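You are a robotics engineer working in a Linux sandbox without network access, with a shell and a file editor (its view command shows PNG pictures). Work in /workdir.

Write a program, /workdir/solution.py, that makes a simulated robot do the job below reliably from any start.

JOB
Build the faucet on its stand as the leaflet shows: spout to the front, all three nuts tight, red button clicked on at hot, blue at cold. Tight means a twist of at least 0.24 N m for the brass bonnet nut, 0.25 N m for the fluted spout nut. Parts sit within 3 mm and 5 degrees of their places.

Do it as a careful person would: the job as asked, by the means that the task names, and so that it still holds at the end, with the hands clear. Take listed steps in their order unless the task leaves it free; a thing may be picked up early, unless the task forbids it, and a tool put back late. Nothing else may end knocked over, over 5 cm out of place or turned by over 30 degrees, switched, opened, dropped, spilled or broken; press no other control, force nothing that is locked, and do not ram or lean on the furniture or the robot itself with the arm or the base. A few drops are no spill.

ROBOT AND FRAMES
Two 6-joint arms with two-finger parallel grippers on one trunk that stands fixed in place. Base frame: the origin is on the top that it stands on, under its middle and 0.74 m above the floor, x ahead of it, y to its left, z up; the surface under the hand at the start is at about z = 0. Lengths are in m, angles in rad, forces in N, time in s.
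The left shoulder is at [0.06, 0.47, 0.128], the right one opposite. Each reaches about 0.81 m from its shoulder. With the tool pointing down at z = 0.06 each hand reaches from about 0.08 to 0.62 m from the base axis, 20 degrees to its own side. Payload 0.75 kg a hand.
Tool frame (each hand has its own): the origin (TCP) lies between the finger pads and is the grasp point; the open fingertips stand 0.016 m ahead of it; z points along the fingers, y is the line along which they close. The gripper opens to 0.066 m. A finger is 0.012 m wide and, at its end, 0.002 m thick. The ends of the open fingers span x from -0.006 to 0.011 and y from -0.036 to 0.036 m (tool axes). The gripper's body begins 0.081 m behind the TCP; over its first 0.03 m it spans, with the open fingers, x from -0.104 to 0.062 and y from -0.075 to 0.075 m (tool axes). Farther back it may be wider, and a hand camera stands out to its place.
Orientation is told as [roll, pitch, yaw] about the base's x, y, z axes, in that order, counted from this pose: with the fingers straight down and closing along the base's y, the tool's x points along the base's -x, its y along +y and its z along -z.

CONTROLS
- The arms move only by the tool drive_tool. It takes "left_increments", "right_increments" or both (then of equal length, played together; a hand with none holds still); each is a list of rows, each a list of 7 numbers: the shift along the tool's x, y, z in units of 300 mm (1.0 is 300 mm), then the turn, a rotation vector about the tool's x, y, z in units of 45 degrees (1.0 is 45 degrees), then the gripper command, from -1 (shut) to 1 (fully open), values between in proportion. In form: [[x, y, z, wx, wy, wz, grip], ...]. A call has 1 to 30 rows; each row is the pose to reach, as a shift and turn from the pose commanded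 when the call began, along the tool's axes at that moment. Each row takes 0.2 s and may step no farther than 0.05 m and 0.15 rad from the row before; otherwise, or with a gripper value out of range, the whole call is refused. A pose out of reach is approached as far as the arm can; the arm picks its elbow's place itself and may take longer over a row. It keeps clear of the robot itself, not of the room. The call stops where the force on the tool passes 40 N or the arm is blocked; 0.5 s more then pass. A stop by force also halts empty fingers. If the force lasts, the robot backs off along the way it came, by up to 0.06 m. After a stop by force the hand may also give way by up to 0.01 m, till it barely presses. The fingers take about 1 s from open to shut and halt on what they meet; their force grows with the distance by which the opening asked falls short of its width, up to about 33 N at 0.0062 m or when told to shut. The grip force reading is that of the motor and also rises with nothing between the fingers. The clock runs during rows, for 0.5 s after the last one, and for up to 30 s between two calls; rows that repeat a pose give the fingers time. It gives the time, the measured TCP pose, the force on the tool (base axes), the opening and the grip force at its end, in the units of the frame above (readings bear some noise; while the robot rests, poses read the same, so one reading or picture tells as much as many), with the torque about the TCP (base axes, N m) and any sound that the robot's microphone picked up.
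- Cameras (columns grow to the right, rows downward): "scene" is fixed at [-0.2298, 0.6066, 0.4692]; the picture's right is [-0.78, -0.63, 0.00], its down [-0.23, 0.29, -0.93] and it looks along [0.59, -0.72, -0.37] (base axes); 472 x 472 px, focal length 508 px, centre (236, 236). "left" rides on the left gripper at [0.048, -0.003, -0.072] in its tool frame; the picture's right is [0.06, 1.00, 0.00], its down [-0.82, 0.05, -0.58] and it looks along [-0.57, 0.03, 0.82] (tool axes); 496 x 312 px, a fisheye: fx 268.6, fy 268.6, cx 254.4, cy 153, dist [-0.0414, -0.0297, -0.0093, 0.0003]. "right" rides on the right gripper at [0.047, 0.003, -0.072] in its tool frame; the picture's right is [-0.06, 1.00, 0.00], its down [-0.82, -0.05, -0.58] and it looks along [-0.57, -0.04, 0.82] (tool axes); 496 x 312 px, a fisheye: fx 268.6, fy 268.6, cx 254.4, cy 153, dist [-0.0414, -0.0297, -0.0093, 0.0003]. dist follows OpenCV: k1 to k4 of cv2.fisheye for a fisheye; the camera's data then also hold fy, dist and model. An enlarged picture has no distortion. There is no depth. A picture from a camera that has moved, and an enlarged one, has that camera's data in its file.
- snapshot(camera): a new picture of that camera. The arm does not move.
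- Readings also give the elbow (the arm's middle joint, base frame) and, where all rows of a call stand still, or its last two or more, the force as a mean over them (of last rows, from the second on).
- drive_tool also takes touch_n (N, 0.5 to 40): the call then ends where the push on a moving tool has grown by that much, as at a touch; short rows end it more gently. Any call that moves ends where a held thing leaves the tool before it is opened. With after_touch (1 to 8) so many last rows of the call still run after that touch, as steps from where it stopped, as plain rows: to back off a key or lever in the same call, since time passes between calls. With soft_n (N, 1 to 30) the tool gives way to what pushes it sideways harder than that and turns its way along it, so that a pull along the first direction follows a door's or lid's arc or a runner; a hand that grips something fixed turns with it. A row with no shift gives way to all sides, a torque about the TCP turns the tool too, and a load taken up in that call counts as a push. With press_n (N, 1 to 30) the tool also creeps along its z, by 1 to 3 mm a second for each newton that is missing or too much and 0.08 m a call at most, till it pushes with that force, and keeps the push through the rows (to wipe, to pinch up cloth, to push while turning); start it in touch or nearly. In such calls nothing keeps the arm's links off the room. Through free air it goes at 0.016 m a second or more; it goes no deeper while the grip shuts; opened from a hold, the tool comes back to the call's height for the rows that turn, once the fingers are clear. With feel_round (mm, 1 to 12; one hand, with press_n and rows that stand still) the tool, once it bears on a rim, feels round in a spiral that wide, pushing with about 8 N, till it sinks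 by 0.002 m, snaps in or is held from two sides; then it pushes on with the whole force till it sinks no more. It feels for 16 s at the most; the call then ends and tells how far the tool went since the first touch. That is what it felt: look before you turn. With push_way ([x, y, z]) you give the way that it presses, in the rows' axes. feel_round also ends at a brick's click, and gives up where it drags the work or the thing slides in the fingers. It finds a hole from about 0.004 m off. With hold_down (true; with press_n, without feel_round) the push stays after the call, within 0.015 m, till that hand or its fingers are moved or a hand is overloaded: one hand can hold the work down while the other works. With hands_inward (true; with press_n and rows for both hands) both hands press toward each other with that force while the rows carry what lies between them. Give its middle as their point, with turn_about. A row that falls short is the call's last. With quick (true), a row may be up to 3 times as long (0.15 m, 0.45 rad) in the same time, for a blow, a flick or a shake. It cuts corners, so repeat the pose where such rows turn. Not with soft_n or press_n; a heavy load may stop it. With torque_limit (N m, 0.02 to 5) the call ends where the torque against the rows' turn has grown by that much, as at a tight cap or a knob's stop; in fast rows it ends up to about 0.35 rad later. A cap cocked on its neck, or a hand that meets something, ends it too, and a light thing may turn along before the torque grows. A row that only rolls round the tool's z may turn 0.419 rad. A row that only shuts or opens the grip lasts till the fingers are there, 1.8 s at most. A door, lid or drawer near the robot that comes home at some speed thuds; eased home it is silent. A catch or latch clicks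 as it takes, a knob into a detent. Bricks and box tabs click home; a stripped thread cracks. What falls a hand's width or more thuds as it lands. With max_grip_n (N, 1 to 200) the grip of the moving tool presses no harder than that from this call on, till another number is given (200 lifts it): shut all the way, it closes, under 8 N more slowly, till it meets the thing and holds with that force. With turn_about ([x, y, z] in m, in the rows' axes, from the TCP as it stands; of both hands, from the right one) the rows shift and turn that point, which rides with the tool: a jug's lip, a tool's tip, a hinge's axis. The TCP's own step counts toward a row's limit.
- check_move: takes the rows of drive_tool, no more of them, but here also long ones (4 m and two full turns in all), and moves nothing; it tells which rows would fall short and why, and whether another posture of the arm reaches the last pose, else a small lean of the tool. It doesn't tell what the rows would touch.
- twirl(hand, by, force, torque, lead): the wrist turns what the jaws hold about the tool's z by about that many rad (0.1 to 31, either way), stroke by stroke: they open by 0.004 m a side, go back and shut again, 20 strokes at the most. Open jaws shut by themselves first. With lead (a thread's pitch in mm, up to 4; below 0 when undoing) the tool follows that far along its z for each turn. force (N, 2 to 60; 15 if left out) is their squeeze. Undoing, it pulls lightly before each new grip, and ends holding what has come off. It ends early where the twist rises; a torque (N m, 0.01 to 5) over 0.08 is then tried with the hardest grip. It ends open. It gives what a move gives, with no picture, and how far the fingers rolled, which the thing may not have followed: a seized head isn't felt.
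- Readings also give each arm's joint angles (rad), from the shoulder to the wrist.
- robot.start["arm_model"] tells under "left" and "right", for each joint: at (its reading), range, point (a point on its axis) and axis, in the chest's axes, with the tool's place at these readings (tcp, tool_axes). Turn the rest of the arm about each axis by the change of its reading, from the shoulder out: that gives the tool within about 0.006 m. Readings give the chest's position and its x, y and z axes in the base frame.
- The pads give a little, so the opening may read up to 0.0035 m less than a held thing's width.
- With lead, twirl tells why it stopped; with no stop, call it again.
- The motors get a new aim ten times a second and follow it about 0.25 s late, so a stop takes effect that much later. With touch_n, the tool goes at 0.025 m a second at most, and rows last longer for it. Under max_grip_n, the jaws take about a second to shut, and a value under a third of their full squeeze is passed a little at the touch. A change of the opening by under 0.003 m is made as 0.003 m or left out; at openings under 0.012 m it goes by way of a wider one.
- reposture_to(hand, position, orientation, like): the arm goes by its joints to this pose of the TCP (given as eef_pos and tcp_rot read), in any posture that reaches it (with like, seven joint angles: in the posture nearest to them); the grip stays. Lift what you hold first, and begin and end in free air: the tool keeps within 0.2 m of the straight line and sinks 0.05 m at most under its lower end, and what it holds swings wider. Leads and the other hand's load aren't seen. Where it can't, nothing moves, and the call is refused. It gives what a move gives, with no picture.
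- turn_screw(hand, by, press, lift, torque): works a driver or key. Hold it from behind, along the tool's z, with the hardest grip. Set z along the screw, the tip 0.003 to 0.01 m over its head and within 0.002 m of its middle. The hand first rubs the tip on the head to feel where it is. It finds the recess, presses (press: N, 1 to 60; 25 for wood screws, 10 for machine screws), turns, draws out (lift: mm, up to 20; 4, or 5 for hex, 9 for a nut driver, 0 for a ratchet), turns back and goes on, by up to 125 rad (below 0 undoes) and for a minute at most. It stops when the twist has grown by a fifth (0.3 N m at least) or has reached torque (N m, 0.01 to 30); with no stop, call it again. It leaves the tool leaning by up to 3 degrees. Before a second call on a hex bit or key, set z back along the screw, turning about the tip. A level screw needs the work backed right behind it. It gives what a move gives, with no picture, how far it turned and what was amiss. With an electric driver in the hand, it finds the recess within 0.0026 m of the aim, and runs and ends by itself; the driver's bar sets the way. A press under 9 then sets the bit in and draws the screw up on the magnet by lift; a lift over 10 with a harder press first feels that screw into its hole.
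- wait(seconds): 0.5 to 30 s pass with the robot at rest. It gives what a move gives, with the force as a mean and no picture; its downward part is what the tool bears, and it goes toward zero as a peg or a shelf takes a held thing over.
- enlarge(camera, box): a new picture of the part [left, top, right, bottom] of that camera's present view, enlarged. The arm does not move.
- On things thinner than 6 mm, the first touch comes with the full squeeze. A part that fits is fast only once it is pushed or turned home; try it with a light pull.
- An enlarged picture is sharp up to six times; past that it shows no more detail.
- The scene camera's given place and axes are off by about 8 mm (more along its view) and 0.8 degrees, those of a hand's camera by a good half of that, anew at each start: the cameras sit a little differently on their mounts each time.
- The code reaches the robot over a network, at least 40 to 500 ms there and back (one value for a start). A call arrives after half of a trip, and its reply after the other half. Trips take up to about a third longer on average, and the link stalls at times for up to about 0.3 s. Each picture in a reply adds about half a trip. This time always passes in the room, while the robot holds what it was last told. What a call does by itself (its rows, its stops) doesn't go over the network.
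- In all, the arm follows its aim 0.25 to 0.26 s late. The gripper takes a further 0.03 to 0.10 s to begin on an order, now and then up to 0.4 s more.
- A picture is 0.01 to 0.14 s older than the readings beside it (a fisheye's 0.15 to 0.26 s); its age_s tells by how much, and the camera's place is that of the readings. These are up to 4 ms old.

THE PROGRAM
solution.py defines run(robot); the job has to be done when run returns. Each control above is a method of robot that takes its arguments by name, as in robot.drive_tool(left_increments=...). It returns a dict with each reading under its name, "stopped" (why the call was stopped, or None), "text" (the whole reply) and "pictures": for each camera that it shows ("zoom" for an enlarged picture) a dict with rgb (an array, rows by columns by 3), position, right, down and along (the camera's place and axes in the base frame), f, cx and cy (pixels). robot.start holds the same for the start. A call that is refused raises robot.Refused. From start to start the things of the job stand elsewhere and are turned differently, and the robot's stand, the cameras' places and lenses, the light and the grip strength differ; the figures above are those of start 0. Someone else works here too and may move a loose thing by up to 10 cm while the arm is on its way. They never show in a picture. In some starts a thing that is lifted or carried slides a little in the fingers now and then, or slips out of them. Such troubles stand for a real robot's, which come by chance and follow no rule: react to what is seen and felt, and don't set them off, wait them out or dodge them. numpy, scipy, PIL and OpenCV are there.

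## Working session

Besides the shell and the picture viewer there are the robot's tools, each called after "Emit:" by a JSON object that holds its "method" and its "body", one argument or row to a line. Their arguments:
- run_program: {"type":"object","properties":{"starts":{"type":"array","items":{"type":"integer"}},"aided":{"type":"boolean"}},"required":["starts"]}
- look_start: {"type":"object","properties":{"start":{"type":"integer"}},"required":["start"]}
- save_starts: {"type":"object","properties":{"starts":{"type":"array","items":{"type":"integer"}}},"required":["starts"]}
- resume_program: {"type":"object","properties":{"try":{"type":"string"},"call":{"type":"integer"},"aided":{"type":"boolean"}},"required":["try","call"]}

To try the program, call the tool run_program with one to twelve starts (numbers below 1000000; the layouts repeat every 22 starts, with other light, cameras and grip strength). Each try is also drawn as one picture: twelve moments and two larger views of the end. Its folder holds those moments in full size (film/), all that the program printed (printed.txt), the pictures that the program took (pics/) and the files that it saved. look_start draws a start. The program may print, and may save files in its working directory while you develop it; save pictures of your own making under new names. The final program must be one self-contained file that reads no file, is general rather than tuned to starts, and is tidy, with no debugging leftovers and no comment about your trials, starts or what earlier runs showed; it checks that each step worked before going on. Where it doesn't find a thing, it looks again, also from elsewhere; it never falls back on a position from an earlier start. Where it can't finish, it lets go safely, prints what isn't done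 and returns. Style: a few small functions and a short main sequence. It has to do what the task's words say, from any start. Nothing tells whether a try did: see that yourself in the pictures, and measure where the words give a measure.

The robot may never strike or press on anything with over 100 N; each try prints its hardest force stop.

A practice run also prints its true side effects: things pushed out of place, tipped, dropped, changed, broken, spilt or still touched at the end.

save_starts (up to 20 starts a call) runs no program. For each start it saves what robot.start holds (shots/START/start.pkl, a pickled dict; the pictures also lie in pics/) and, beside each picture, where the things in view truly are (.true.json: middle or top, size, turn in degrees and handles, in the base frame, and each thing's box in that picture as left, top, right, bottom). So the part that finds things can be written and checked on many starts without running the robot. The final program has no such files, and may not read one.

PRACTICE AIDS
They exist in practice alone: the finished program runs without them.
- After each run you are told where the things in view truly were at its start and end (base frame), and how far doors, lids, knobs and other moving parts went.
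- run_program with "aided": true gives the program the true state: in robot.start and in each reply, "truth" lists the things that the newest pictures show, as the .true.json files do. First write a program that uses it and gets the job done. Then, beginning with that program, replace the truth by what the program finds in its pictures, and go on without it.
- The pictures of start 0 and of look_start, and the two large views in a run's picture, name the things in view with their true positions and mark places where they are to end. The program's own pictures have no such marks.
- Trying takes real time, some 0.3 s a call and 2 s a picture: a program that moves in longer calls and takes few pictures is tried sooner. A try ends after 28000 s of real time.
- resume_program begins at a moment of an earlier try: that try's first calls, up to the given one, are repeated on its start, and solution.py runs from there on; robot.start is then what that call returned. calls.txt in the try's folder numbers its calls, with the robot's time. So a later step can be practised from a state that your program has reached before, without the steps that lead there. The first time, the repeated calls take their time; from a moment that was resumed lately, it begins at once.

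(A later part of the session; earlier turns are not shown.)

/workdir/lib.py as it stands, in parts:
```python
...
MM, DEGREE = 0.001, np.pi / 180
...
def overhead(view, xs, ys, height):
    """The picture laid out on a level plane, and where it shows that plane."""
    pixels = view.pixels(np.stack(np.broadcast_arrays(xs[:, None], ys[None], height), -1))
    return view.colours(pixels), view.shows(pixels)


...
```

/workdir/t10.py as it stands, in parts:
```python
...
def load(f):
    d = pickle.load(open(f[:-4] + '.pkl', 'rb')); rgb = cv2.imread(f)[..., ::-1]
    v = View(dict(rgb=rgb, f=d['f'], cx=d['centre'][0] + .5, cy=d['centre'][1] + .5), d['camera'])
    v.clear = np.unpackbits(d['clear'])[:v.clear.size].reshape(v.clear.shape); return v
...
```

```bash
cd /workdir; ./tr 060_start65 1 640 | grep ' l rows' | awk '{print}' | sed -n '122,160p' | cut -c1-160; grep -n '^ *#' runs/060_start65/dev.log | cut -c1-220 | head -12
```

```text
#285 l rows 2 (0.8 102.1 103.2 h-15 l8) F [6 -10 7] w 12.7/13.0 lag [1 -14 4 -1 -6 6] bias [-0 -15 -5 -0 0 -1] dq [0 1 7 -1 -8 -2]
#286 l rows 2 (0.9 101.9 102.2 h-15 l8) F [8 -13 14] w 12.7/13.0 lag [1 -11 7 -1 -8 5] bias [-0 -15 -5 -0 0 -1] dq [0 -1 6 -0 -7 2]
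#287 l rows 2 (0.8 101.9 101.9 h-15 l8) F [8 -11 19] w 12.7/13.0 lag [1 4 8 0 -4 2] bias [-0 -15 -5 -0 0 -1] dq [0 -3 6 -0 -6 3]
#288 l rows 2 (0.6 102.0 101.2 h-15 l8) F [-1 1 13] w 12.7/13.0 lag [1 16 10 2 -1 4] bias [-0 -15 -5 -0 0 -1] dq [0 -0 3 -1 -2 -1]
#289 l rows 2 (0.1 102.2 98.7 h-15 l8) F [9 -14 23] w 12.7/13.0 lag [0 29 5 3 7 2] bias [-0 -15 -5 -0 0 -1] dq [1 -1 10 -0 -9 2]
#290 l rows 2 (0.0 102.2 98.7 h-15 l8) F [2 -3 21] w 12.7/13.0 lag [1 36 4 2 7 3] bias [-0 -15 -5 -0 0 -1] dq [-0 -4 7 2 -8 -0]
#291 l rows 2 (0.0 102.2 98.6 h-15 l8) F [-5 8 22] w 12.7/13.0 lag [0 48 8 4 10 3] bias [-0 -15 -5 -0 0 -1] dq [0 -0 1 -1 -1 -0]
#292 l rows 2 (0.0 102.2 98.6 h-15 l8) F [-6 12 23] w 12.7/13.0 lag [0 59 12 5 11 3] bias [-0 -15 -5 -0 0 -1] dq [0 -0 0 -0 0 0]
#293 l rows 2 (0.0 102.2 98.4 h-15 l8) F [-1 4 30] w 12.7/13.0 lag [-1 70 16 8 12 -2] bias [-0 -15 -5 -0 0 -1] dq [1 1 -0 -2 0 5]
#294 l rows 2 (0.1 102.5 97.8 h-14 l8) F [5 -7 38] w 12.7/13.0 lag [0 81 20 8 13 -5] bias [-0 -15 -5 -0 0 -1] dq [-1 1 1 2 -0 3]
#295 l rows 3 (4.8 99.5 146.1 h-14 l14) F [3 -5 -2] w 12.7/13.0 lag [1 59 -4 9 23 -0] bias [-0 -15 -5 -0 0 -1] dq [-1 -84 -1 -9 -22 -1]
#296 l rows 6 (4.3 102.2 216.0 h-12 l21) F [-7 10 -8] w 21.7/22.0 lag [-0 101 -30 8 40 -10] bias [-0 -15 -5 -0 0 -1] dq [-0 -105 -34 -5 14 0]
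#297 l rows 20 (-57.5 403.8 290.7 h-28 l8) F [10 -3 8] w 21.7/22.0 lag [65 84 -20 -61 32 51] bias [-0 -15 -5 -0 0 -1] dq [-510 -732 679 171 265 -759]
#391 l rows 19 (-9.2 169.4 225.6 h0 l5) F [13 -15 8] w 65.5/66.0 lag [3 85 -14 -2 29 -3] bias [28 35 -7 -32 17 22] dq [427 698 -695 -96 47 915]
#393 l rows 22 (26.3 168.1 204.8 h-69 l13) F [15 -16 7] w 65.5/66.0 lag [8 67 2 -17 20 6] bias [17 71 -7 -16 22 12] dq [-93 -20 117 114 -230 -1302]
#395 l rows 13 (19.1 269.4 196.0 h-90 l1) F [12 -11 6] w 65.5/66.0 lag [15 74 -2 -33 26 15] bias [15 83 -5 -18 22 11] dq [-114 -146 237 -71 104 -478]
#397 l rows 13 (21.2 378.8 187.1 h-90 l2) F [2 -0 6] w 65.5/66.0 lag [30 95 0 -60 27 34] bias [17 91 -6 -24 26 14] dq [-234 -186 290 22 -82 -238]
#399 l rows 26 (77.7 277.5 192.0 h0 l6) F [15 -11 6] w 65.5/66.0 lag [21 70 -11 -42 34 14] bias [26 88 -7 -41 28 25] dq [170 288 -428 -92 46 1756]
#401 l rows 13 (-20.0 268.7 192.3 h17 l1) F [3 -2 6] w 65.5/66.0 lag [15 106 0 -20 29 11] bias [23 93 -12 -40 33 21] dq [135 -200 293 40 -7 430]
#403 l rows 13 (-119.8 239.7 190.8 h-0 l3) F [2 -3 5] w 65.5/66.0 lag [-3 106 -2 16 28 -12] bias [18 94 -10 -32 32 15] dq [255 -137 187 -26 -46 -49]
#405 l rows 18 (-49.6 394.8 255.8 h-29 l3) F [11 -6 7] w 65.5/66.0 lag [48 85 -25 -57 40 41] bias [6 95 -9 -9 32 2] dq [-523 -183 -2 95 192 -1022]
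#461 l rows 18 (-3.1 166.4 189.9 h0 l2) F [14 -17 7] w 65.5/66.0 lag [9 55 9 -11 16 -0] bias [26 97 -18 -34 37 20] dq [395 680 -734 -75 60 898]
#463 l rows 21 (27.5 168.1 190.8 h-69 l11) F [14 -16 6] w 65.5/66.0 lag [8 62 -0 -17 23 -0] bias [18 91 -9 -22 29 12] dq [-84 -90 159 103 -263 -1290]
#465 l rows 13 (20.0 269.7 191.1 h-90 l1) F [12 -9 5] w 65.5/66.0 lag [17 65 3 -35 21 13] bias [16 92 -8 -21 27 9] dq [-116 -154 226 -67 112 -486]
#467 l rows 13 (21.2 379.6 181.2 h-90 l2) F [-4 2 0] w 65.5/66.0 lag [32 88 -9 -61 36 36] bias [18 92 -6 -27 25 12] dq [-233 -197 311 20 -102 -242]
#469 l rows 26 (77.0 277.4 192.3 h0 l6) F [16 -11 5] w 65.5/66.0 lag [22 59 -2 -47 20 13] bias [26 85 -12 -42 32 24] dq [171 290 -454 -88 75 1761]
#471 l rows 13 (-19.8 268.3 190.0 h17 l1) F [4 -3 5] w 65.5/66.0 lag [17 95 -1 -26 29 11] bias [24 85 -9 -44 27 20] dq [133 -206 311 40 -32 428]
#473 l rows 13 (-121.3 239.2 192.2 h-1 l2) F [1 -1 6] w 65.5/66.0 lag [-1 103 -3 4 29 -7] bias [20 85 -9 -36 30 15] dq [256 -146 186 -21 -44 -53]
#475 l rows 18 (-49.1 394.7 253.1 h-29 l2) F [12 -6 7] w 65.5/66.0 lag [46 74 -29 -58 43 36] bias [9 88 -10 -17 31 4] dq [-519 -173 0 80 191 -1008]
#592 l rows 18 (-36.9 303.7 65.5 h-1 l13) F [1 -2 5] w 65.5/66.0 lag [7 86 8 -27 37 3] bias [26 89 -21 -39 38 19] dq [299 239 382 -248 -783 905]
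#595 l rows 1 (-36.1 304.8 65.1 h-1 l13) F [1 -1 6] w 45.4/46.0 lag [5 85 8 -18 36 0] bias [18 86 -16 -31 41 10] dq [2 2 1 -9 1 3]
#596 l rows 2 (-36.3 304.8 64.7 h-1 l13) F [1 0 5] w 45.4/46.0 lag [6 84 7 -21 36 4] bias [18 86 -16 -31 41 10] dq [-1 1 0 2 -0 -4]
#597 l rows 6 (-36.7 305.9 60.0 h-1 l13) F [4 -6 0] w 45.4/46.0 lag [-1 62 8 -24 39 4] bias [18 86 -16 -31 41 10] dq [-7 0 18 10 -30 -11]
#598 l rows 5 (-38.4 309.5 57.3 h-1 l13) F [6 -7 -1] w 45.4/46.0 lag [-5 65 2 -17 46 -5] bias [13 89 -12 -29 43 8] dq [-2 -0 10 -5 1 6]
#599 l rows 4 (-38.7 311.6 56.9 h-0 l12) F [1 -1 -2] w 45.4/46.0 lag [-2 66 2 -26 42 -0] bias [8 89 -11 -24 43 3] dq [-8 -1 1 14 5 -10]
#600 l rows 3 (-37.8 312.2 57.1 h-1 l12) F [0 -2 0] w 45.4/46.0 lag [-3 66 4 -27 35 5] bias [6 89 -9 -26 42 4] dq [-1 -0 0 -6 -1 -0]
#601 l rows 3 (-37.2 313.0 57.2 h-0 l12) F [4 -5 1] w 45.4/46.0 lag [-2 67 5 -23 36 3] bias [4 89 -7 -25 40 4] dq [-4 -1 1 2 -2 1]
#602 l rows 3 (-36.7 313.1 57.0 h-0 l12) F [4 -5 1] w 45.4/46.0 lag [-1 67 6 -26 39 2] bias [3 89 -5 -25 40 4] dq [-2 0 1 1 -3 -2]
#603 l rows 3 (-36.3 313.8 56.8 h-0 l12) F [4 -6 0] w 45.4/46.0 lag [1 68 6 -31 47 11] bias [3 90 -5 -26 42 4] dq [-3 0 0 1 -0 -2]
55:   #162 drive_tool: stopped in row 2 (right hand): the force on the tool passed its limit at 40 N (the readings are from after the stop); the commanded pose is now the measured one
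73:   #224 drive_tool: stopped in row 2 (left hand): the force on the tool passed its limit at 40 N (the readings are from after the stop); the commanded pose is now the measured one
134:   #418 drive_tool: stopped in row 7 (right hand): the held thing left the tool; the commanded pose is now the measured one
172:   #581 drive_tool: stopped in row 4 (right hand): the torque grew by the amount asked; the commanded pose is now the measured one
191:   #652 drive_tool: stopped in row 25 (left hand): the torque grew by the amount asked; the commanded pose is now the measured one
209:   #714 drive_tool: stopped in row 8 (left hand): the torque grew by the amount asked; the commanded pose is now the measured one
211:   #716 drive_tool: stopped in row 2 (left hand): the force on the tool passed its limit at 40 N (the readings are from after the stop); the commanded pose is now the measured one
215:   #727 drive_tool: stopped in row 2 (left hand): the force on the tool passed its limit at 40 N (the readings are from after the stop); the commanded pose is now the measured one
219:   #740 drive_tool: stopped in row 6 (left hand): the torque grew by the amount asked; the commanded pose is now the measured one
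238:   #792 drive_tool: stopped in row 9 (left hand): the torque grew by the amount asked; the commanded pose is now the measured one
359:   #1166 drive_tool: stopped in row 11 (right hand): the torque grew by the amount asked; the commanded pose is now the measured one
372:   #1186 drive_tool: stopped in row 4 (right hand): the held thing left the tool; the commanded pose is now the measured one
```

```bash
cd /workdir; f() { ./st $1 $2 $3 165 | grep -v 'stroke\|creep\|other?' | sed 's/ slide.*//'; }; f 060_start67 14 22; f 060_start68 14 22; f 060_start68 8 90;  f 060_start68 10 12; f 060_start62 2 16
```

```text
== STEP 14 handle y=102 call 1198 t=2267 16:51:53 cpu 84 rss 428
 plan handle left 8.4 (-98.9 320.0 28.9 h-21 l2) -> (-133.5 159.8 25.9 h-75 l12)
 pre handle k087 (-96.4 317.7 2.5 y25 t13.8) moved [1.6 -2.3 -0. -0.2] c 0.29 TRUE d[-6.3 2.6 -0.2] z-7 y205 t13
 settle 0.8/-0.0
 settle 2.9/6.5
 reach [1.1 -2.7 6.5 -0.7 -0.4 0.3] [-2.8 2.1 32.8]
 TROUBLE something keeps the fingers from the handle
 plan handle left 7.9 (-98.9 318.0 28.9 h-21 l2) -> (33.9 221.2 37.9 h-45 l12)
 pre handle k102 (-95.0 317.1 2.5 y18 t13.8) moved [3. -0.9 -0. -6.9] c 0.24 TRUE d[-6.9 2.9 -0.2] z-5 y201 t12
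 settle 0.4/-0.2
 settle 0.3/1.0 1.3/-1.2
 reach [-1. -0.8 -1.2 0.2 0.2 0.1] [-3. 8.9 1.4]
 shut [-0.7 -1.3 -0.7] w 22.9 f 33.0
 sink 4 7.8/4~0.6 4.5/4~0.4 2.1/13~0.4 1.6/16~0.2 1.0/16~0.7 [0.6 0.3]
 laid (30.7 225.3 13.0 y0 t0.1)
 plan handle left 0.1 (32.0 224.0 33.0 h-45 l0) -> (1.3 100.3 115.0 h-45 l0)
 pre handle k103 (31.0 225.6 12.0 y-2 t0.0) moved [0.3 0.2 -0. -2.2] c 0.33 TRUE d[-6. 4.4 0. ] z12 y179 t0
 settle 1.1/-0.3
 settle 1.0/0.3
 reach [-1. 0.1 0.3 -0. 0.2 -0.1] [2.3 -2.8 4.6]
 shut [-1. 0.2 -0. ] w 23.3 f 32.8
 held handle k104 (-1.4 101.2 128.7 y0 t0.3) moved [0. 0.2 0. -0.1] c 0.32 TRUE d[-3.6 3.8 -0.7] z127 y181 t1
== STEP 14 handle y=102 call 1326 t=2122 16:49:44 cpu 71 rss 423
 plan handle left 4.0 (-111.8 216.0 21.9 h3 l8) -> (0.1 101.5 115.9 h-45 l8)
 pre handle k070 (-112.4 217.4 0.0 y45 t0.0) moved [-0.4 1.4 0. -3. ] c 0.35 TRUE d[-0.6 -0.4 -0. ] z0 y135 t0
 settle 1.8/1.1 1.3/-1.4 0.6/-1.1
 settle 3.4/8.8
 reach [2.2 -2.5 8.8 -0.6 -0.7 0.1] [-0.6 -0.2 22.7]
 TROUBLE something keeps the fingers from the handle
 plan handle left 4.0 (-111.8 214.0 21.9 h3 l8) -> (0.1 101.5 115.9 h-45 l8)
 pre handle k085 (-113.5 214.6 0.0 y45 t0.0) moved [-1.5 0.6 0. -2.7] c 0.34 TRUE d[-0.5 0.4 -0. ] z0 y135 t0
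 settle 0.2/-1.7
 settle 1.3/1.5 0.4/0.5
 reach [0.3 -0.3 0.5 -0.1 0. 0.2] [2.5 -4.2 1.3]
 shut [0. -0.5 0.5] w 23.1 f 33.1
 held handle k086 (1.6 102.0 131.6 y0 t0.3) moved [0.3 -0.2 -0. 0. ] c 0.27 TRUE d[-1.6 0. 1.4] z132 y90 t1
 settle 0.4/-5.7
 sink 4 -7.9/2~0.3 [-0.3 0. ]
 sink 4 7.5/-1 1.9/3 -0.8/11 -0.7/13 -0.8/16 [-0.3 -0. ]
 set handle k087 (0.0 101.6 93.8 y-1 t0.0) moved [0. 0. -0.2 -0.4] c 0.29 TRUE d[-2. 0.4 0.2] z94 y90 t0
== STEP 8 seal ring y=0 call 675 t=1111 16:15:24 cpu 41 rss 423
 plan seal ring right 7.7 (150.2 -246.0 33.9 h-0 l8) -> (0.1 0.1 131.4 h45 l8)
 pre seal ring k031 (151.6 -245.2 20.0 y-0 t0.0) moved [1.6 0.8 0. -0. ] c 0.37 TRUE d[-1.6 0.2 -0. ] z20 y0 t0
 settle 0.5/-1.0
 settle 0.3/-2.1
 reach [-0.2 -0.3 -2.1 0.3 0.1 -0.1] [5.2 1.4 3.5]
 shut [-0.3 -0.4 -2.4] w 39.0 f 1.1
 up 24 -1.7/-8~1.2 -0.0/-7~0.6 1.6/-8~0.3 4.0/-8~0.3 [0.2 0.2]
 held seal ring k032 (152.9 -245.2 28.0 y0 t0.4) moved [0.7 -0.2 -0. -0. ] c 0.32 TRUE d[-1.9 1.1 1. ] z29 y0 t0
 held seal ring k033 (153.7 -244.7 67.3 y0 t0.5) moved [-0. 0.1 -0. -0. ] c 0.32 TRUE d[-1.7 0.7 -0.3] z67 y0 t1
 held seal ring k034 (-2.5 2.5 138.3 y45 t0.1) moved [0.1 -0.1 -0. -0. ] c 0.34 TRUE d[-1.5 0.5 -0.3] z138 y45 t0
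 settle 0.7/0.6 0.4/-1.3
 sink 4 11.0/3~0.2 10.4/6~0.4 2.0/4~1.6 -2.8/6~0.7 [-0.2 -0.7]
 pre seal ring k035 (1.6 1.5 112.0 y-8 t41.0) moved [1.6 1.5 -0. 0.1] c 0.35 TRUE d[-2.7 -0.6 2.5] z105 y48 t27
 plan seal ring right 9.8 (-2.9 -0.8 125.4 h61 l25) -> (-132.3 4.6 13.4 h60 l17)
 pre seal ring k036 (2.2 1.1 112.0 y-8 t41.0) moved [0.6 -0.4 -0. -0. ] c 0.36 TRUE d[-3.3 -0.2 2.5] z105 y48 t27
 settle 0.5/1.2 0.6/-0.8
 settle 0.6/0.5 0.2/-0.6
 reach [-0.1 -0.2 -0.6 0.1 -0.1 0.3] [8.2 13.5 0. ]
 #717 drive_tool: stopped in row 1 (right hand): the held thing left the tool
 shut [-0.5 -0. -0.1] w 36.9 f 30.9
 up 24 1.9/-11~0.4 11.7/-6~1.1 [0.3 1. ]
 held seal ring k037 (0.4 4.4 127.6 y-8 t41.3) moved [-2.3 1.9 0. 0. ] c 0.22 TRUE d[-0.4 -2.5 1.9] z120 y48 t28
 held seal ring k038 (3.3 3.5 187.6 y-12 t46.6) moved [2.7 -3.6 0. 4.1] c 0.33 TRUE d[-2.7 -0.5 -71. ] z101 y46 t40
 TROUBLE the seal ring is not in the fingers
 restate [0.1 0. 0.3 0. -0. 0. ] [-1.1 -1.1 -2.2]
 settle 1.0/0.5 0.7/-0.6
 sink 4 70.2/4 67.3/5 .. 59.1/5 55.6/1 54.8/7 53.5/16 [1.1 1. ]
 proud 53.5
 settle 0.9/-0.9 0.1/1.5 0.3/-2.7
 sink 4 61.6/5 59.0/5 55.9/8 54.6/12 53.9/14 [0.9 1.4]
 proud 53.9
 settle 0.7/-1.1
 sink 4 70.3/2 68.7/5 67.6/5 65.2/15 65.1/7 [-0.3 0. ]
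 proud 65.1
 settle 0.7/-1.0
 sink 4 70.4/4 67.2/5 .. 52.1/4 49.9/6 49.6/12 49.4/17 [-0.1 -0.6]
 proud 49.4
 TROUBLE the seal ring does not go home
 settle 0.9/0.1 0.8/-0.5
 sink 4 64.3/5 59.0/4 54.7/11 54.1/4 53.7/17 [0.6 -0.6]
 proud 53.7
 settle 1.0/1.0 1.4/-0.6 1.0/-1.7 0.8/-1.2
 sink 4 66.9/5 63.0/4 60.2/6 59.8/-2 58.3/4 [-1.4 0.6]
 proud 58.3
 settle 1.9/-2.4 0.8/-0.6
 sink 4 73.6/4 69.7/4 66.6/5 62.8/2 62.7/10 62.6/5 [0.4 0.6]
 proud 62.6
 settle 0.7/2.8 0.6/1.6 0.7/-2.9
 sink 4 67.7/4 64.3/-3 60.8/4 56.8/5 51.7/5 51.1/6 [0.2 -0. ]
 proud 51.1
 TROUBLE the seal ring does not go home
 settle 0.9/-0.6 0.5/-0.6
 sink 4 70.7/5 70.5/4 67.3/-1 62.8/7 60.9/6 60.6/5 [0.6 -1.6]
 proud 60.6
 settle 0.7/0.6
 sink 4 73.7/5 69.9/5 .. 63.0/4 58.3/5 56.1/4 55.0/4 [-0.6 0.1]
 proud 55.0
 settle 0.5/1.0 0.5/0.1
 sink 4 66.3/-0 60.5/4 .. 5.1/5 0.9/12 0.9/16 0.8/19 [-0.1 -0.4]
 proud 0.8
== STEP 10 seal ring y=0 call 1009 t=1591 16:28:55 cpu 56 rss 423
 plan seal ring right 10.5 (-2.9 -2.5 124.3 h63 l33) -> (-133.2 93.1 13.3 h60 l8)
 pre seal ring k042 (0.6 0.7 112.0 y-8 t41.0) moved [-1.6 -0.4 0. -0. ] c 0.12 TRUE d[-0.7 2.2 -55.5] z56 y31 t1
 TROUBLE the seal ring is not where it was
 plan seal ring right 6.7 (152.2 -316.0 33.9 h-0 l8) -> (0.1 0.1 131.4 h45 l8)
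 pre seal ring k057 (153.4 -314.7 20.0 y-0 t0.0) moved [1.4 1.3 0. -0. ] c 0.36 TRUE d[-3.4 -0.3 -0. ] z20 y0 t0
 settle 1.1/-1.9
 settle 0.4/0.4
 reach [0.4 -0.1 0.4 0.1 0.2 0. ] [3.3 -0.8 4.8]
 shut [0.6 -0.1 -0.3] w 39.0 f 1.1
 up 24 -3.1/-6~0.5 2.1/-7~1.3 [1.3 0.1]
== STEP 2 cartridge y=102 call 161 t=284 15:40:13 cpu 29 rss 425
 plan cartridge left 0.0 (-41.0 194.4 56.5 h-60 l0) -> (0.9 100.0 102.5 h-60 l0)
 pre cartridge k019 (-43.1 194.6 12.0 y0 t0.0) moved [-1.1 -1.4 -0. 0. ] c 0.40 TRUE d[0. 0.4 0. ] z12 y0 t0
 settle 0.6/-0.2
 settle 0.2/-1.8
 reach [0.1 0.1 -1.8 0.1 -0. 0.1] [2.4 -3.4 5.6]
 shut [0.5 0.4 -1.8] w 15.8 f 33.3
 TROUBLE the cartridge is not in the fingers
 plan cartridge left 0.0 (-41.0 194.4 56.5 h-60 l0) -> (0.9 100.0 102.5 h-60 l0)
 pre cartridge k034 (-42.6 195.5 12.0 y0 t0.0) moved [-0.6 -0.5 -0. 0. ] c 0.41 TRUE d[-0.4 0.5 0. ] z12 y5 t0
 settle 0.4/0.7
 settle 1.2/-0.8
 reach [0.8 -0.9 -0.8 -0.1 0. 0.2] [0.9 -2.1 5.2]
 shut [0.3 -0.6 -1.8] w 6.5 f 32.8
 held cartridge k035 (0.3 100.6 74.3 y0 t0.2) moved [0.6 -0.7 -7.4 -0. ] c 0.40 TRUE d[-0.2 1.5 5.7] z80 y5 t0
```

```bash
cd /workdir; for s in $(seq 58 68); do echo "-- $s"; awk '/^== STEP/{s=$3} /set spout|set handle|swing|click|snap/{print s, $0} /creep/{l=$0} /^== STEP/{if(l)print "last", l; l=""}' runs/060_start$s/dev.log | sed 's/  */ /g; s/ slide.*//; s/ k[0-9]* / /; s/moved.*TRUE/T/; s/drive_tool://; s/creep ([^h]*/creep (/' | cut -c1-110; done
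```

```text
-- 58
last creep (h-18 l1) lag 0.75 Mz 0.54 w 31.0
last creep (h36 l0) lag 0.75 Mz 0.55 w 31.2
11 set spout (0.0 0.0 60.6 y180 t1.0) T d[-2.7 -0.6 1.1] z60 y-1 t0
last creep (h-169 l0) lag 0.72 Mz 0.58 w 37.2
14 set handle (-0.0 101.6 93.4 y-2 t0.0) T d[-1. -0.6 0.6] z94 y178 t0
15 set handle (0.0 101.6 93.5 y-2 t0.0) T d[-1. -0.6 0.5] z94 y178 t0
15 set handle (-0.0 -101.6 95.5 y89 t0.0) T d[-2. 0.6 -1.5] z94 y89 t0
16 #1168  heard: snap
17 #1239  heard: snap
17 set handle (-0.0 101.6 93.6 y-2 t0.0) T d[-1. -0.6 0.4] z94 y178 t0
17 set handle (0.0 -101.6 94.9 y89 t0.0) T d[-2. 0.6 -0.9] z94 y89 t0
-- 59
last creep (h-77 l1) lag 0.54 Mz 0.47 w 31.0
last creep (h53 l1) lag 0.66 Mz 0.63 w 31.0
11 set spout (0.0 -0.0 58.9 y-177 t1.6) T d[-2.7 0.5 1. ] z60 y2 t0
11 swing [ 0.3 -4.4 -0.1 -1.1 -0.1 1.3] [ -3.9 -17.3 -0.2]
11 swing [ 0.3 -0.7 0. -1.2 0.1 -0.7] [ -5.7 -24.7 1.7]
11 swing [ 0.3 -0.4 0.1 -1.2 0. -0.6] [ -2.6 -16.6 0.7]
11 swing [ 0.2 -0.2 0. -1.1 0.1 -0.3] [ -4.3 -20. 2.2]
11 set spout (-0.0 -0.0 55.4 y-179 t3.1) T d[-4. 1.2 1.7] z60 y0 t0
last creep (h131 l1) lag 0.80 Mz 0.48 w 37.0
14 set handle (-0.0 101.6 93.6 y1 t0.0) T d[-1. 0.4 0.4] z94 y90 t0
15 set handle (-0.0 101.6 93.7 y1 t0.0) T d[-1. 0.4 0.3] z94 y90 t0
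15 set handle (-0.0 -101.6 95.9 y0 t0.0) T d[-1. 1.6 -1.9] z94 y0 t0
16 #1277  heard: snap
17 #1354  heard: snap
17 set handle (0.0 101.6 93.5 y1 t0.0) T d[-0. 0.4 0.5] z94 y90 t0
17 set handle (-0.0 -101.6 96.1 y0 t0.0) T d[-1. 1.6 -2.1] z94 y0 t0
-- 60
last creep (h144 l0) lag 0.78 Mz 0.64 w 31.3
last creep (h-2 l0) lag 0.77 Mz 0.50 w 31.3
11 set spout (0.0 -0.0 59.4 y178 t1.7) T d[-2.5 -0.2 0.7] z60 y-3 t0
11 swing [ 0.1 3.3 -0.1 0.6 -0.2 -1.6] [ 8.6 18.3 0.2]
11 swing [ 0.1 0.3 0.1 0.9 -0.2 0.1] [10.3 21.9 -0.6]
11 swing [-0. 0.1 0.1 0.9 -0.2 0.2] [ 3.5 9.9 -1.8]
11 swing [ 0.1 -0.1 0.1 0.9 -0.2 0.3] [-2.8 -0.9 0. ]
11 set spout (0.0 -0.0 59.4 y180 t0.3) T d[-2.2 -0.2 1.3] z60 y-1 t0
last creep (h177 l0) lag 0.70 Mz 0.48 w 37.2
14 set handle (-0.0 101.6 94.4 y-1 t0.0) T d[-1. -1.6 -0.4] z94 y-1 t0
15 set handle (0.0 101.6 94.3 y-1 t0.0) T d[-1. -1.6 -0.3] z94 y-1 t0
15 set handle (0.0 -101.6 95.1 y93 t0.0) T d[-1. -0.4 -1.1] z94 y183 t0
16 #1334  heard: snap
17 #1409  heard: snap
17 set handle (0.0 101.6 94.5 y-1 t0.0) T d[-1. -1.6 -0.5] z94 y-1 t0
17 set handle (0.0 -101.6 94.9 y93 t0.0) T d[-1. -0.4 -0.9] z94 y183 t0
-- 61
last creep (h-80 l0) lag 0.65 Mz 0.60 w 30.9
last creep (h40 l0) lag 1.15 Mz 0.53 w 30.9
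11 set spout (-0.0 -0.0 59.2 y-173 t1.8) T d[-2.3 -0.4 0.6] z60 y7 t0
11 swing [ 0.4 -6.2 -0.3 -1.2 0.3 1.4] [ -5.9 -24.2 0.7]
11 swing [ 0.3 -2.4 -0.5 -1.5 0.3 -0.5] [ -5.7 -27.2 2. ]
11 swing [ 0.3 -1.7 -0.4 -1.5 0.5 -0.4] [ -5.7 -24.7 3.7]
11 swing [ 0.6 -1.1 -0.3 -1.6 0.5 -0.3] [ -5.5 -26.6 1.8]
11 set spout (0.0 -0.0 59.8 y-179 t1.9) T d[-2.6 0.8 0.2] z60 y1 t0
last creep (h-22 l1) lag 0.79 Mz 0.54 w 37.2
14 set handle (-0.0 101.6 95.5 y0 t0.0) T d[-1. -0.6 -1.5] z94 y0 t0
15 set handle (-0.0 101.6 95.2 y0 t0.0) T d[-1. -0.6 -1.2] z94 y0 t0
15 set handle (0.0 -101.6 95.8 y90 t0.0) T d[-0. 1.6 -1.8] z94 y90 t0
16 #1144  heard: snap
17 #1213  heard: snap
17 set handle (0.0 101.6 95.0 y0 t0.0) T d[-1. -0.6 -1. ] z94 y0 t0
17 set handle (0.0 -101.6 95.1 y91 t0.0) T d[-0. 1.6 -1.1] z94 y90 t0
-- 62
last creep (h-77 l0) lag 0.56 Mz 0.54 w 31.0
last creep (h-24 l0) lag 1.12 Mz 0.80 w 31.0
11 set spout (0.0 0.0 59.9 y179 t0.3) T d[-1.9 0.2 1.4] z60 y-2 t0
last creep (h126 l1) lag 1.08 Mz 0.73 w 37.2
14 set handle (-0.0 101.6 92.4 y90 t0.0) T d[-1. 1.4 1.6] z94 y270 t0
15 set handle (-0.0 101.6 93.2 y90 t0.0) T d[-1. 1.4 0.8] z94 y270 t0
15 set handle (-0.0 -101.6 94.5 y-0 t0.0) T d[-2. 1.6 -0.5] z94 y270 t0
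16 #1211  heard: snap
17 #1280  heard: snap
17 set handle (-0.0 101.6 92.8 y90 t0.0) T d[-1. 1.4 1.2] z94 y270 t0
17 set handle (-0.0 -101.6 93.9 y-1 t0.0) T d[-1. 1.6 0.1] z94 y270 t0
-- 63
last creep (h-79 l0) lag 0.63 Mz 0.50 w 31.2
last creep (h46 l0) lag 0.69 Mz 0.60 w 32.6
11 set spout (-0.0 0.0 60.3 y-180 t0.5) T d[-0.8 0.5 1.2] z60 y0 t0
last creep (h-49 l0) lag 0.77 Mz 0.46 w 37.4
14 set handle (-0.0 101.6 94.1 y1 t0.0) T d[ 0. 0.4 -0.1] z94 y0 t0
15 set handle (-0.0 101.6 94.1 y1 t0.0) T d[ 0. 0.4 -0.1] z94 y0 t0
15 set handle (-0.0 -101.6 95.5 y-0 t0.0) T d[ 0. 1.6 -1.5] z94 y180 t0
16 #1176  heard: snap
17 #1249  heard: snap
17 set handle (-0.0 101.6 93.6 y1 t0.0) T d[0. 0.4 0.4] z94 y0 t0
17 set handle (-0.0 -101.6 95.6 y-0 t0.0) T d[ 0. 1.6 -1.6] z94 y180 t0
-- 64
last creep (h144 l0) lag 0.97 Mz 0.60 w 31.2
last creep (h41 l0) lag 0.97 Mz 0.57 w 31.2
11 set spout (0.0 -0.0 61.1 y-180 t2.2) T d[-1.7 0.6 0.7] z60 y0 t0
last creep (h173 l0) lag 0.82 Mz 0.55 w 37.2
14 set handle (-0.0 101.6 93.9 y0 t0.0) T d[-1. -0.6 0.1] z94 y-1 t0
15 set handle (-0.0 101.6 94.0 y1 t0.0) T d[-1. -0.6 -0. ] z94 y-1 t0
15 set handle (-0.0 -101.6 93.1 y91 t0.0) T d[-2. -0.4 0.9] z94 y91 t0
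16 #1306  heard: snap
17 #1379  heard: snap
17 set handle (0.0 101.6 93.5 y0 t0.0) T d[-1. -0.6 0.5] z94 y-1 t0
17 set handle (-0.0 -101.6 93.4 y91 t0.0) T d[-2. -0.4 0.6] z94 y91 t0
-- 65
last creep (h159 l0) lag 1.21 Mz 0.67 w 31.0
last creep (h-8 l1) lag 0.66 Mz 0.51 w 31.0
11 set spout (0.0 -0.0 59.7 y-177 t1.7) T d[-4.1 0.6 1.4] z60 y3 t0
11 swing [ 0.2 -4.3 -0.2 -0.8 0.2 1.4] [ -9. -20.8 -0.3]
11 swing [ 0. -1.4 -0.3 -0.9 0.2 -0.4] [ -9.9 -22.5 0.7]
11 swing [ 0.1 -0.3 -0.2 -1.2 0.3 -0.5] [-12.2 -25.8 -1.5]
11 swing [ 0.2 0.2 -0.2 -1.1 0.3 -0.6] [ 1.9 -4.4 5.8]
11 set spout (0.0 -0.0 60.0 y180 t1.6) T d[-3.9 0.6 1.3] z60 y0 t0
last creep (h5 l0) lag 0.75 Mz 0.49 w 38.2
14 set handle (0.0 101.6 94.0 y-1 t0.0) T d[-3. 1.4 0. ] z94 y89 t0
15 set handle (-0.0 101.6 94.4 y-2 t0.0) T d[-3. 1.4 -0.4] z94 y89 t0
15 set handle (0.0 -101.6 96.0 y89 t0.0) T d[-1. 1.6 -2. ] z94 y-90 t0
16 #1470  heard: snap
17 #1520  heard: snap
17 set handle (0.0 101.6 93.9 y-1 t0.0) T d[-3. 0.4 0.1] z94 y89 t0
17 set handle (0.0 -101.6 95.2 y89 t0.0) T d[-1. 1.6 -1.2] z94 y-90 t0
-- 66
last creep (h-155 l0) lag 0.63 Mz 0.50 w 31.1
last creep (h179 l1) lag 0.44 Mz 0.47 w 31.1
11 set spout (-0.0 -0.0 60.5 y-179 t0.5) T d[-1.7 -0. 1.2] z60 y0 t0
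last creep (h161 l0) lag 0.72 Mz 0.51 w 37.0
14 set handle (0.0 101.6 93.4 y-90 t0.0) T d[-0. 0.4 0.6] z94 y270 t0
15 set handle (-0.0 101.6 93.2 y-90 t0.0) T d[0. 0.4 0.8] z94 y270 t0
15 set handle (-0.0 -101.6 94.4 y90 t0.0) T d[-1. -0.4 -0.4] z94 y90 t0
16 #1164  heard: snap
17 #1223  heard: snap
17 set handle (-0.0 101.6 93.7 y-90 t0.0) T d[0. 0.4 0.3] z94 y270 t0
17 set handle (0.0 -101.6 93.9 y91 t0.0) T d[-1. -0.4 0.1] z94 y90 t0
-- 67
last creep (h-163 l0) lag 1.12 Mz 0.63 w 31.4
last creep (h38 l0) lag 1.03 Mz 0.68 w 31.1
11 set spout (0.0 -0.0 60.3 y-178 t0.3) T d[-3.9 2.2 1.1] z60 y2 t0
11 swing [ 0.1 -3.1 0. -0.7 0.2 0.8] [ -3. -17.9 0.3]
11 swing [ 0.1 -2.5 0.2 -0.9 0.1 0.3] [ -6.1 -22.9 0.3]
11 swing [ 0.2 -1.9 -0.3 -1.3 0.2 0.1] [ -3.7 -21.6 2.3]
11 swing [ 0.3 -0.1 -0.2 -1.3 0.2 -0.9] [ -5. -25. 2.4]
11 set spout (0.0 -0.0 59.9 y180 t0.1) T d[-4. 2.8 1.2] z60 y0 t0
last creep (h127 l0) lag 1.13 Mz 0.67 w 37.4
14 set handle (-0.0 101.6 95.1 y1 t0.0) T d[-4. 3.4 -1.1] z94 y181 t0
15 set handle (0.0 101.6 95.4 y1 t0.0) T d[-4. 3.4 -1.4] z94 y181 t0
15 set handle (-0.0 -101.6 95.3 y-2 t0.0) T d[-1. 4.6 -1.3] z94 y-1 t0
16 #1386  heard: snap
17 #1465  heard: snap
17 set handle (-0.0 101.6 94.8 y1 t0.0) T d[-4. 3.4 -0.8] z94 y181 t0
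17 set handle (0.0 -101.6 95.2 y-2 t0.0) T d[-1. 4.6 -1.2] z94 y-1 t0
-- 68
last creep (h160 l0) lag 1.13 Mz 0.61 w 30.9
last creep (h-63 l1) lag 0.67 Mz 0.48 w 31.2
11 set spout (0.0 -0.0 57.0 y178 t2.7) T d[-4.8 0.9 0.6] z60 y-3 t0
11 swing [ 0.1 3.1 -0. 0.5 -0.3 -1.2] [ 9.7 19.3 0.9]
11 swing [-0. 2.5 -0. 1. -0. -0.2] [ 9.7 23. -1.3]
11 swing [-0.1 1.1 0.1 1. -0.1 0.5] [12.2 27.1 0. ]
11 swing [-0.1 0.7 0.1 0.9 -0.1 0.5] [10.8 24.1 0.4]
11 set spout (0.0 -0.0 62.3 y179 t2.4) T d[-2.9 -0.4 -1.1] z60 y-1 t0
last creep (h175 l0) lag 0.82 Mz 0.56 w 37.2
14 set handle (0.0 101.6 93.8 y-1 t0.0) T d[-2. 0.4 0.2] z94 y90 t0
15 set handle (0.0 101.6 93.7 y0 t0.0) T d[-2. 0.4 0.3] z94 y90 t0
15 set handle (0.0 -101.6 94.0 y-0 t0.0) T d[-2. -0.4 -0. ] z94 y179 t0
16 #1489  heard: snap
17 #1554  heard: snap
17 set handle (0.0 101.6 93.8 y-1 t0.0) T d[-2. 0.4 0.2] z94 y90 t0
17 set handle (-0.0 -101.6 94.0 y-0 t0.0) T d[-2. -0.4 -0. ] z94 y179 t0
```

```bash
cd /workdir; cat > t13.py <<'EOF'
import sys, glob, pickle, lib
from lib import *
from t10 import load
rows = []
for r in sys.argv[1:]:
    fs = sorted(glob.glob('runs/060_start%s/k*setspout.png' % r)); row = []
    for f in fs:
        v = load(f); d = pickle.load(open(f[:-4] + '.pkl', 'rb'))
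        t = np.arange(-30, 30, 0.2) * MM
        im, _ = overhead(v, t, t, 0.126); row.append(im)
    rows.append(np.hstack(row[:2]))
cv2.imwrite('v/a.png', np.hstack([np.vstack(rows[:2]), np.vstack(rows[2:])])[..., ::-1].clip(0, 255).astype(np.uint8))
EOF
python3 t13.py 61 68 60 65
```

```text
(no output)
```

View /workdir/v/a.png

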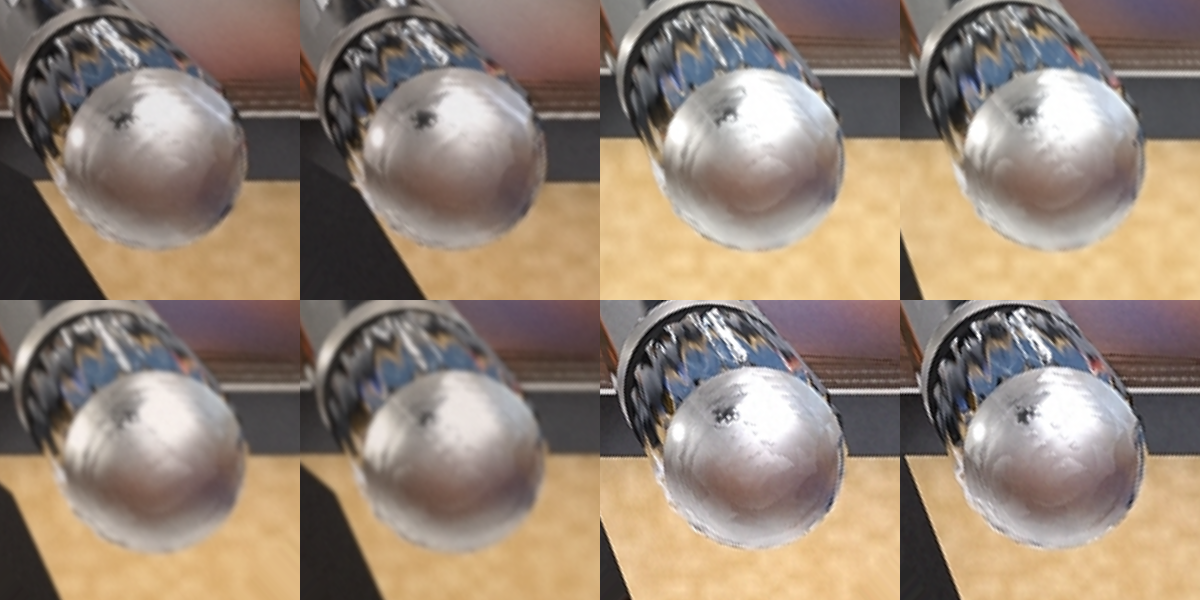

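```bash
cd /workdir; cat > an7.py <<'EOF'
import pickle, sys, glob, numpy as np
np.set_printoptions(precision=1, suppress=True)
for side in ('right', 'left'):
    M = []
    for d in sorted(glob.glob('runs/' + sys.argv[1] + '*')):
        f = open(d + '/raw.pkl', 'rb'); R = []
        try:
            while 1: R.append(pickle.load(f))
        except EOFError: pass
        rs = [r['bias'] for r in R if r['side'] == side and r['n'] > 800]
        if rs: M.append(np.median(rs, 0) * 1000)
    print(side, np.mean(M, 0), np.std(M, 0))
EOF
python3 an7.py 060; cat t7.py | head -40
```

```text
right [  0.2 -14.5  -6.8   0.7  -0.5   0.5] [1.9 2.9 2.7 1.9 2.  1.7]
left [ -0.4 -15.7  -5.1   0.5  -1.1   0.6] [1.4 1.7 3.1 2.1 1.9 2.2]
from side import *
from lib import *
import glob, lib
from multiprocessing import Pool
def one(run):
    out=[]; lib.log=lambda *a: out.append(' '.join(map(str,a)))
    fs=sorted(glob.glob(run+'/k*_wide.png'))[:14]
    if len(fs)<14: return None
    S=Survey([load(f)[0] for f in fs])
    free=(LEAFLET==0)&(swollen(relief(POSTS),2*MM)==0); parts=[]; notes=[]
    for k in KINDS:
        del out[:]; p=S.find(k,k.rests,k.count,free); parts+=p
        cs=[float(l.split(' (')[0].split()[-1]) for l in out]
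        if len(p)<k.count: notes.append('MISSING '+k.name)
        elif min(cs[:k.count])<1.25*k.clarity: notes.append('weak %s %.2f/%.2f'%(k.name,min(cs[:k.count]),k.clarity))
        if len(cs)>k.count and cs[-1]>0.8*cs[-2]: notes.append('close '+' '.join(out[-1].split()[1:])+' vs %.2f'%cs[-2])
    del out[:]; S.find(cartridge,cartridge.falls,1,free)
    if out: notes.append('fall '+' '.join(out[0].split()[2:]))
    S.clutter()
    return run[5:], len(parts), notes
if __name__=='__main__':
    runs=sorted(r for a in sys.argv[1:] for r in glob.glob('runs/'+a+'*'))
    with Pool(2) as P:
        for r in P.imap(one,runs):
            if r: print(*r)
```

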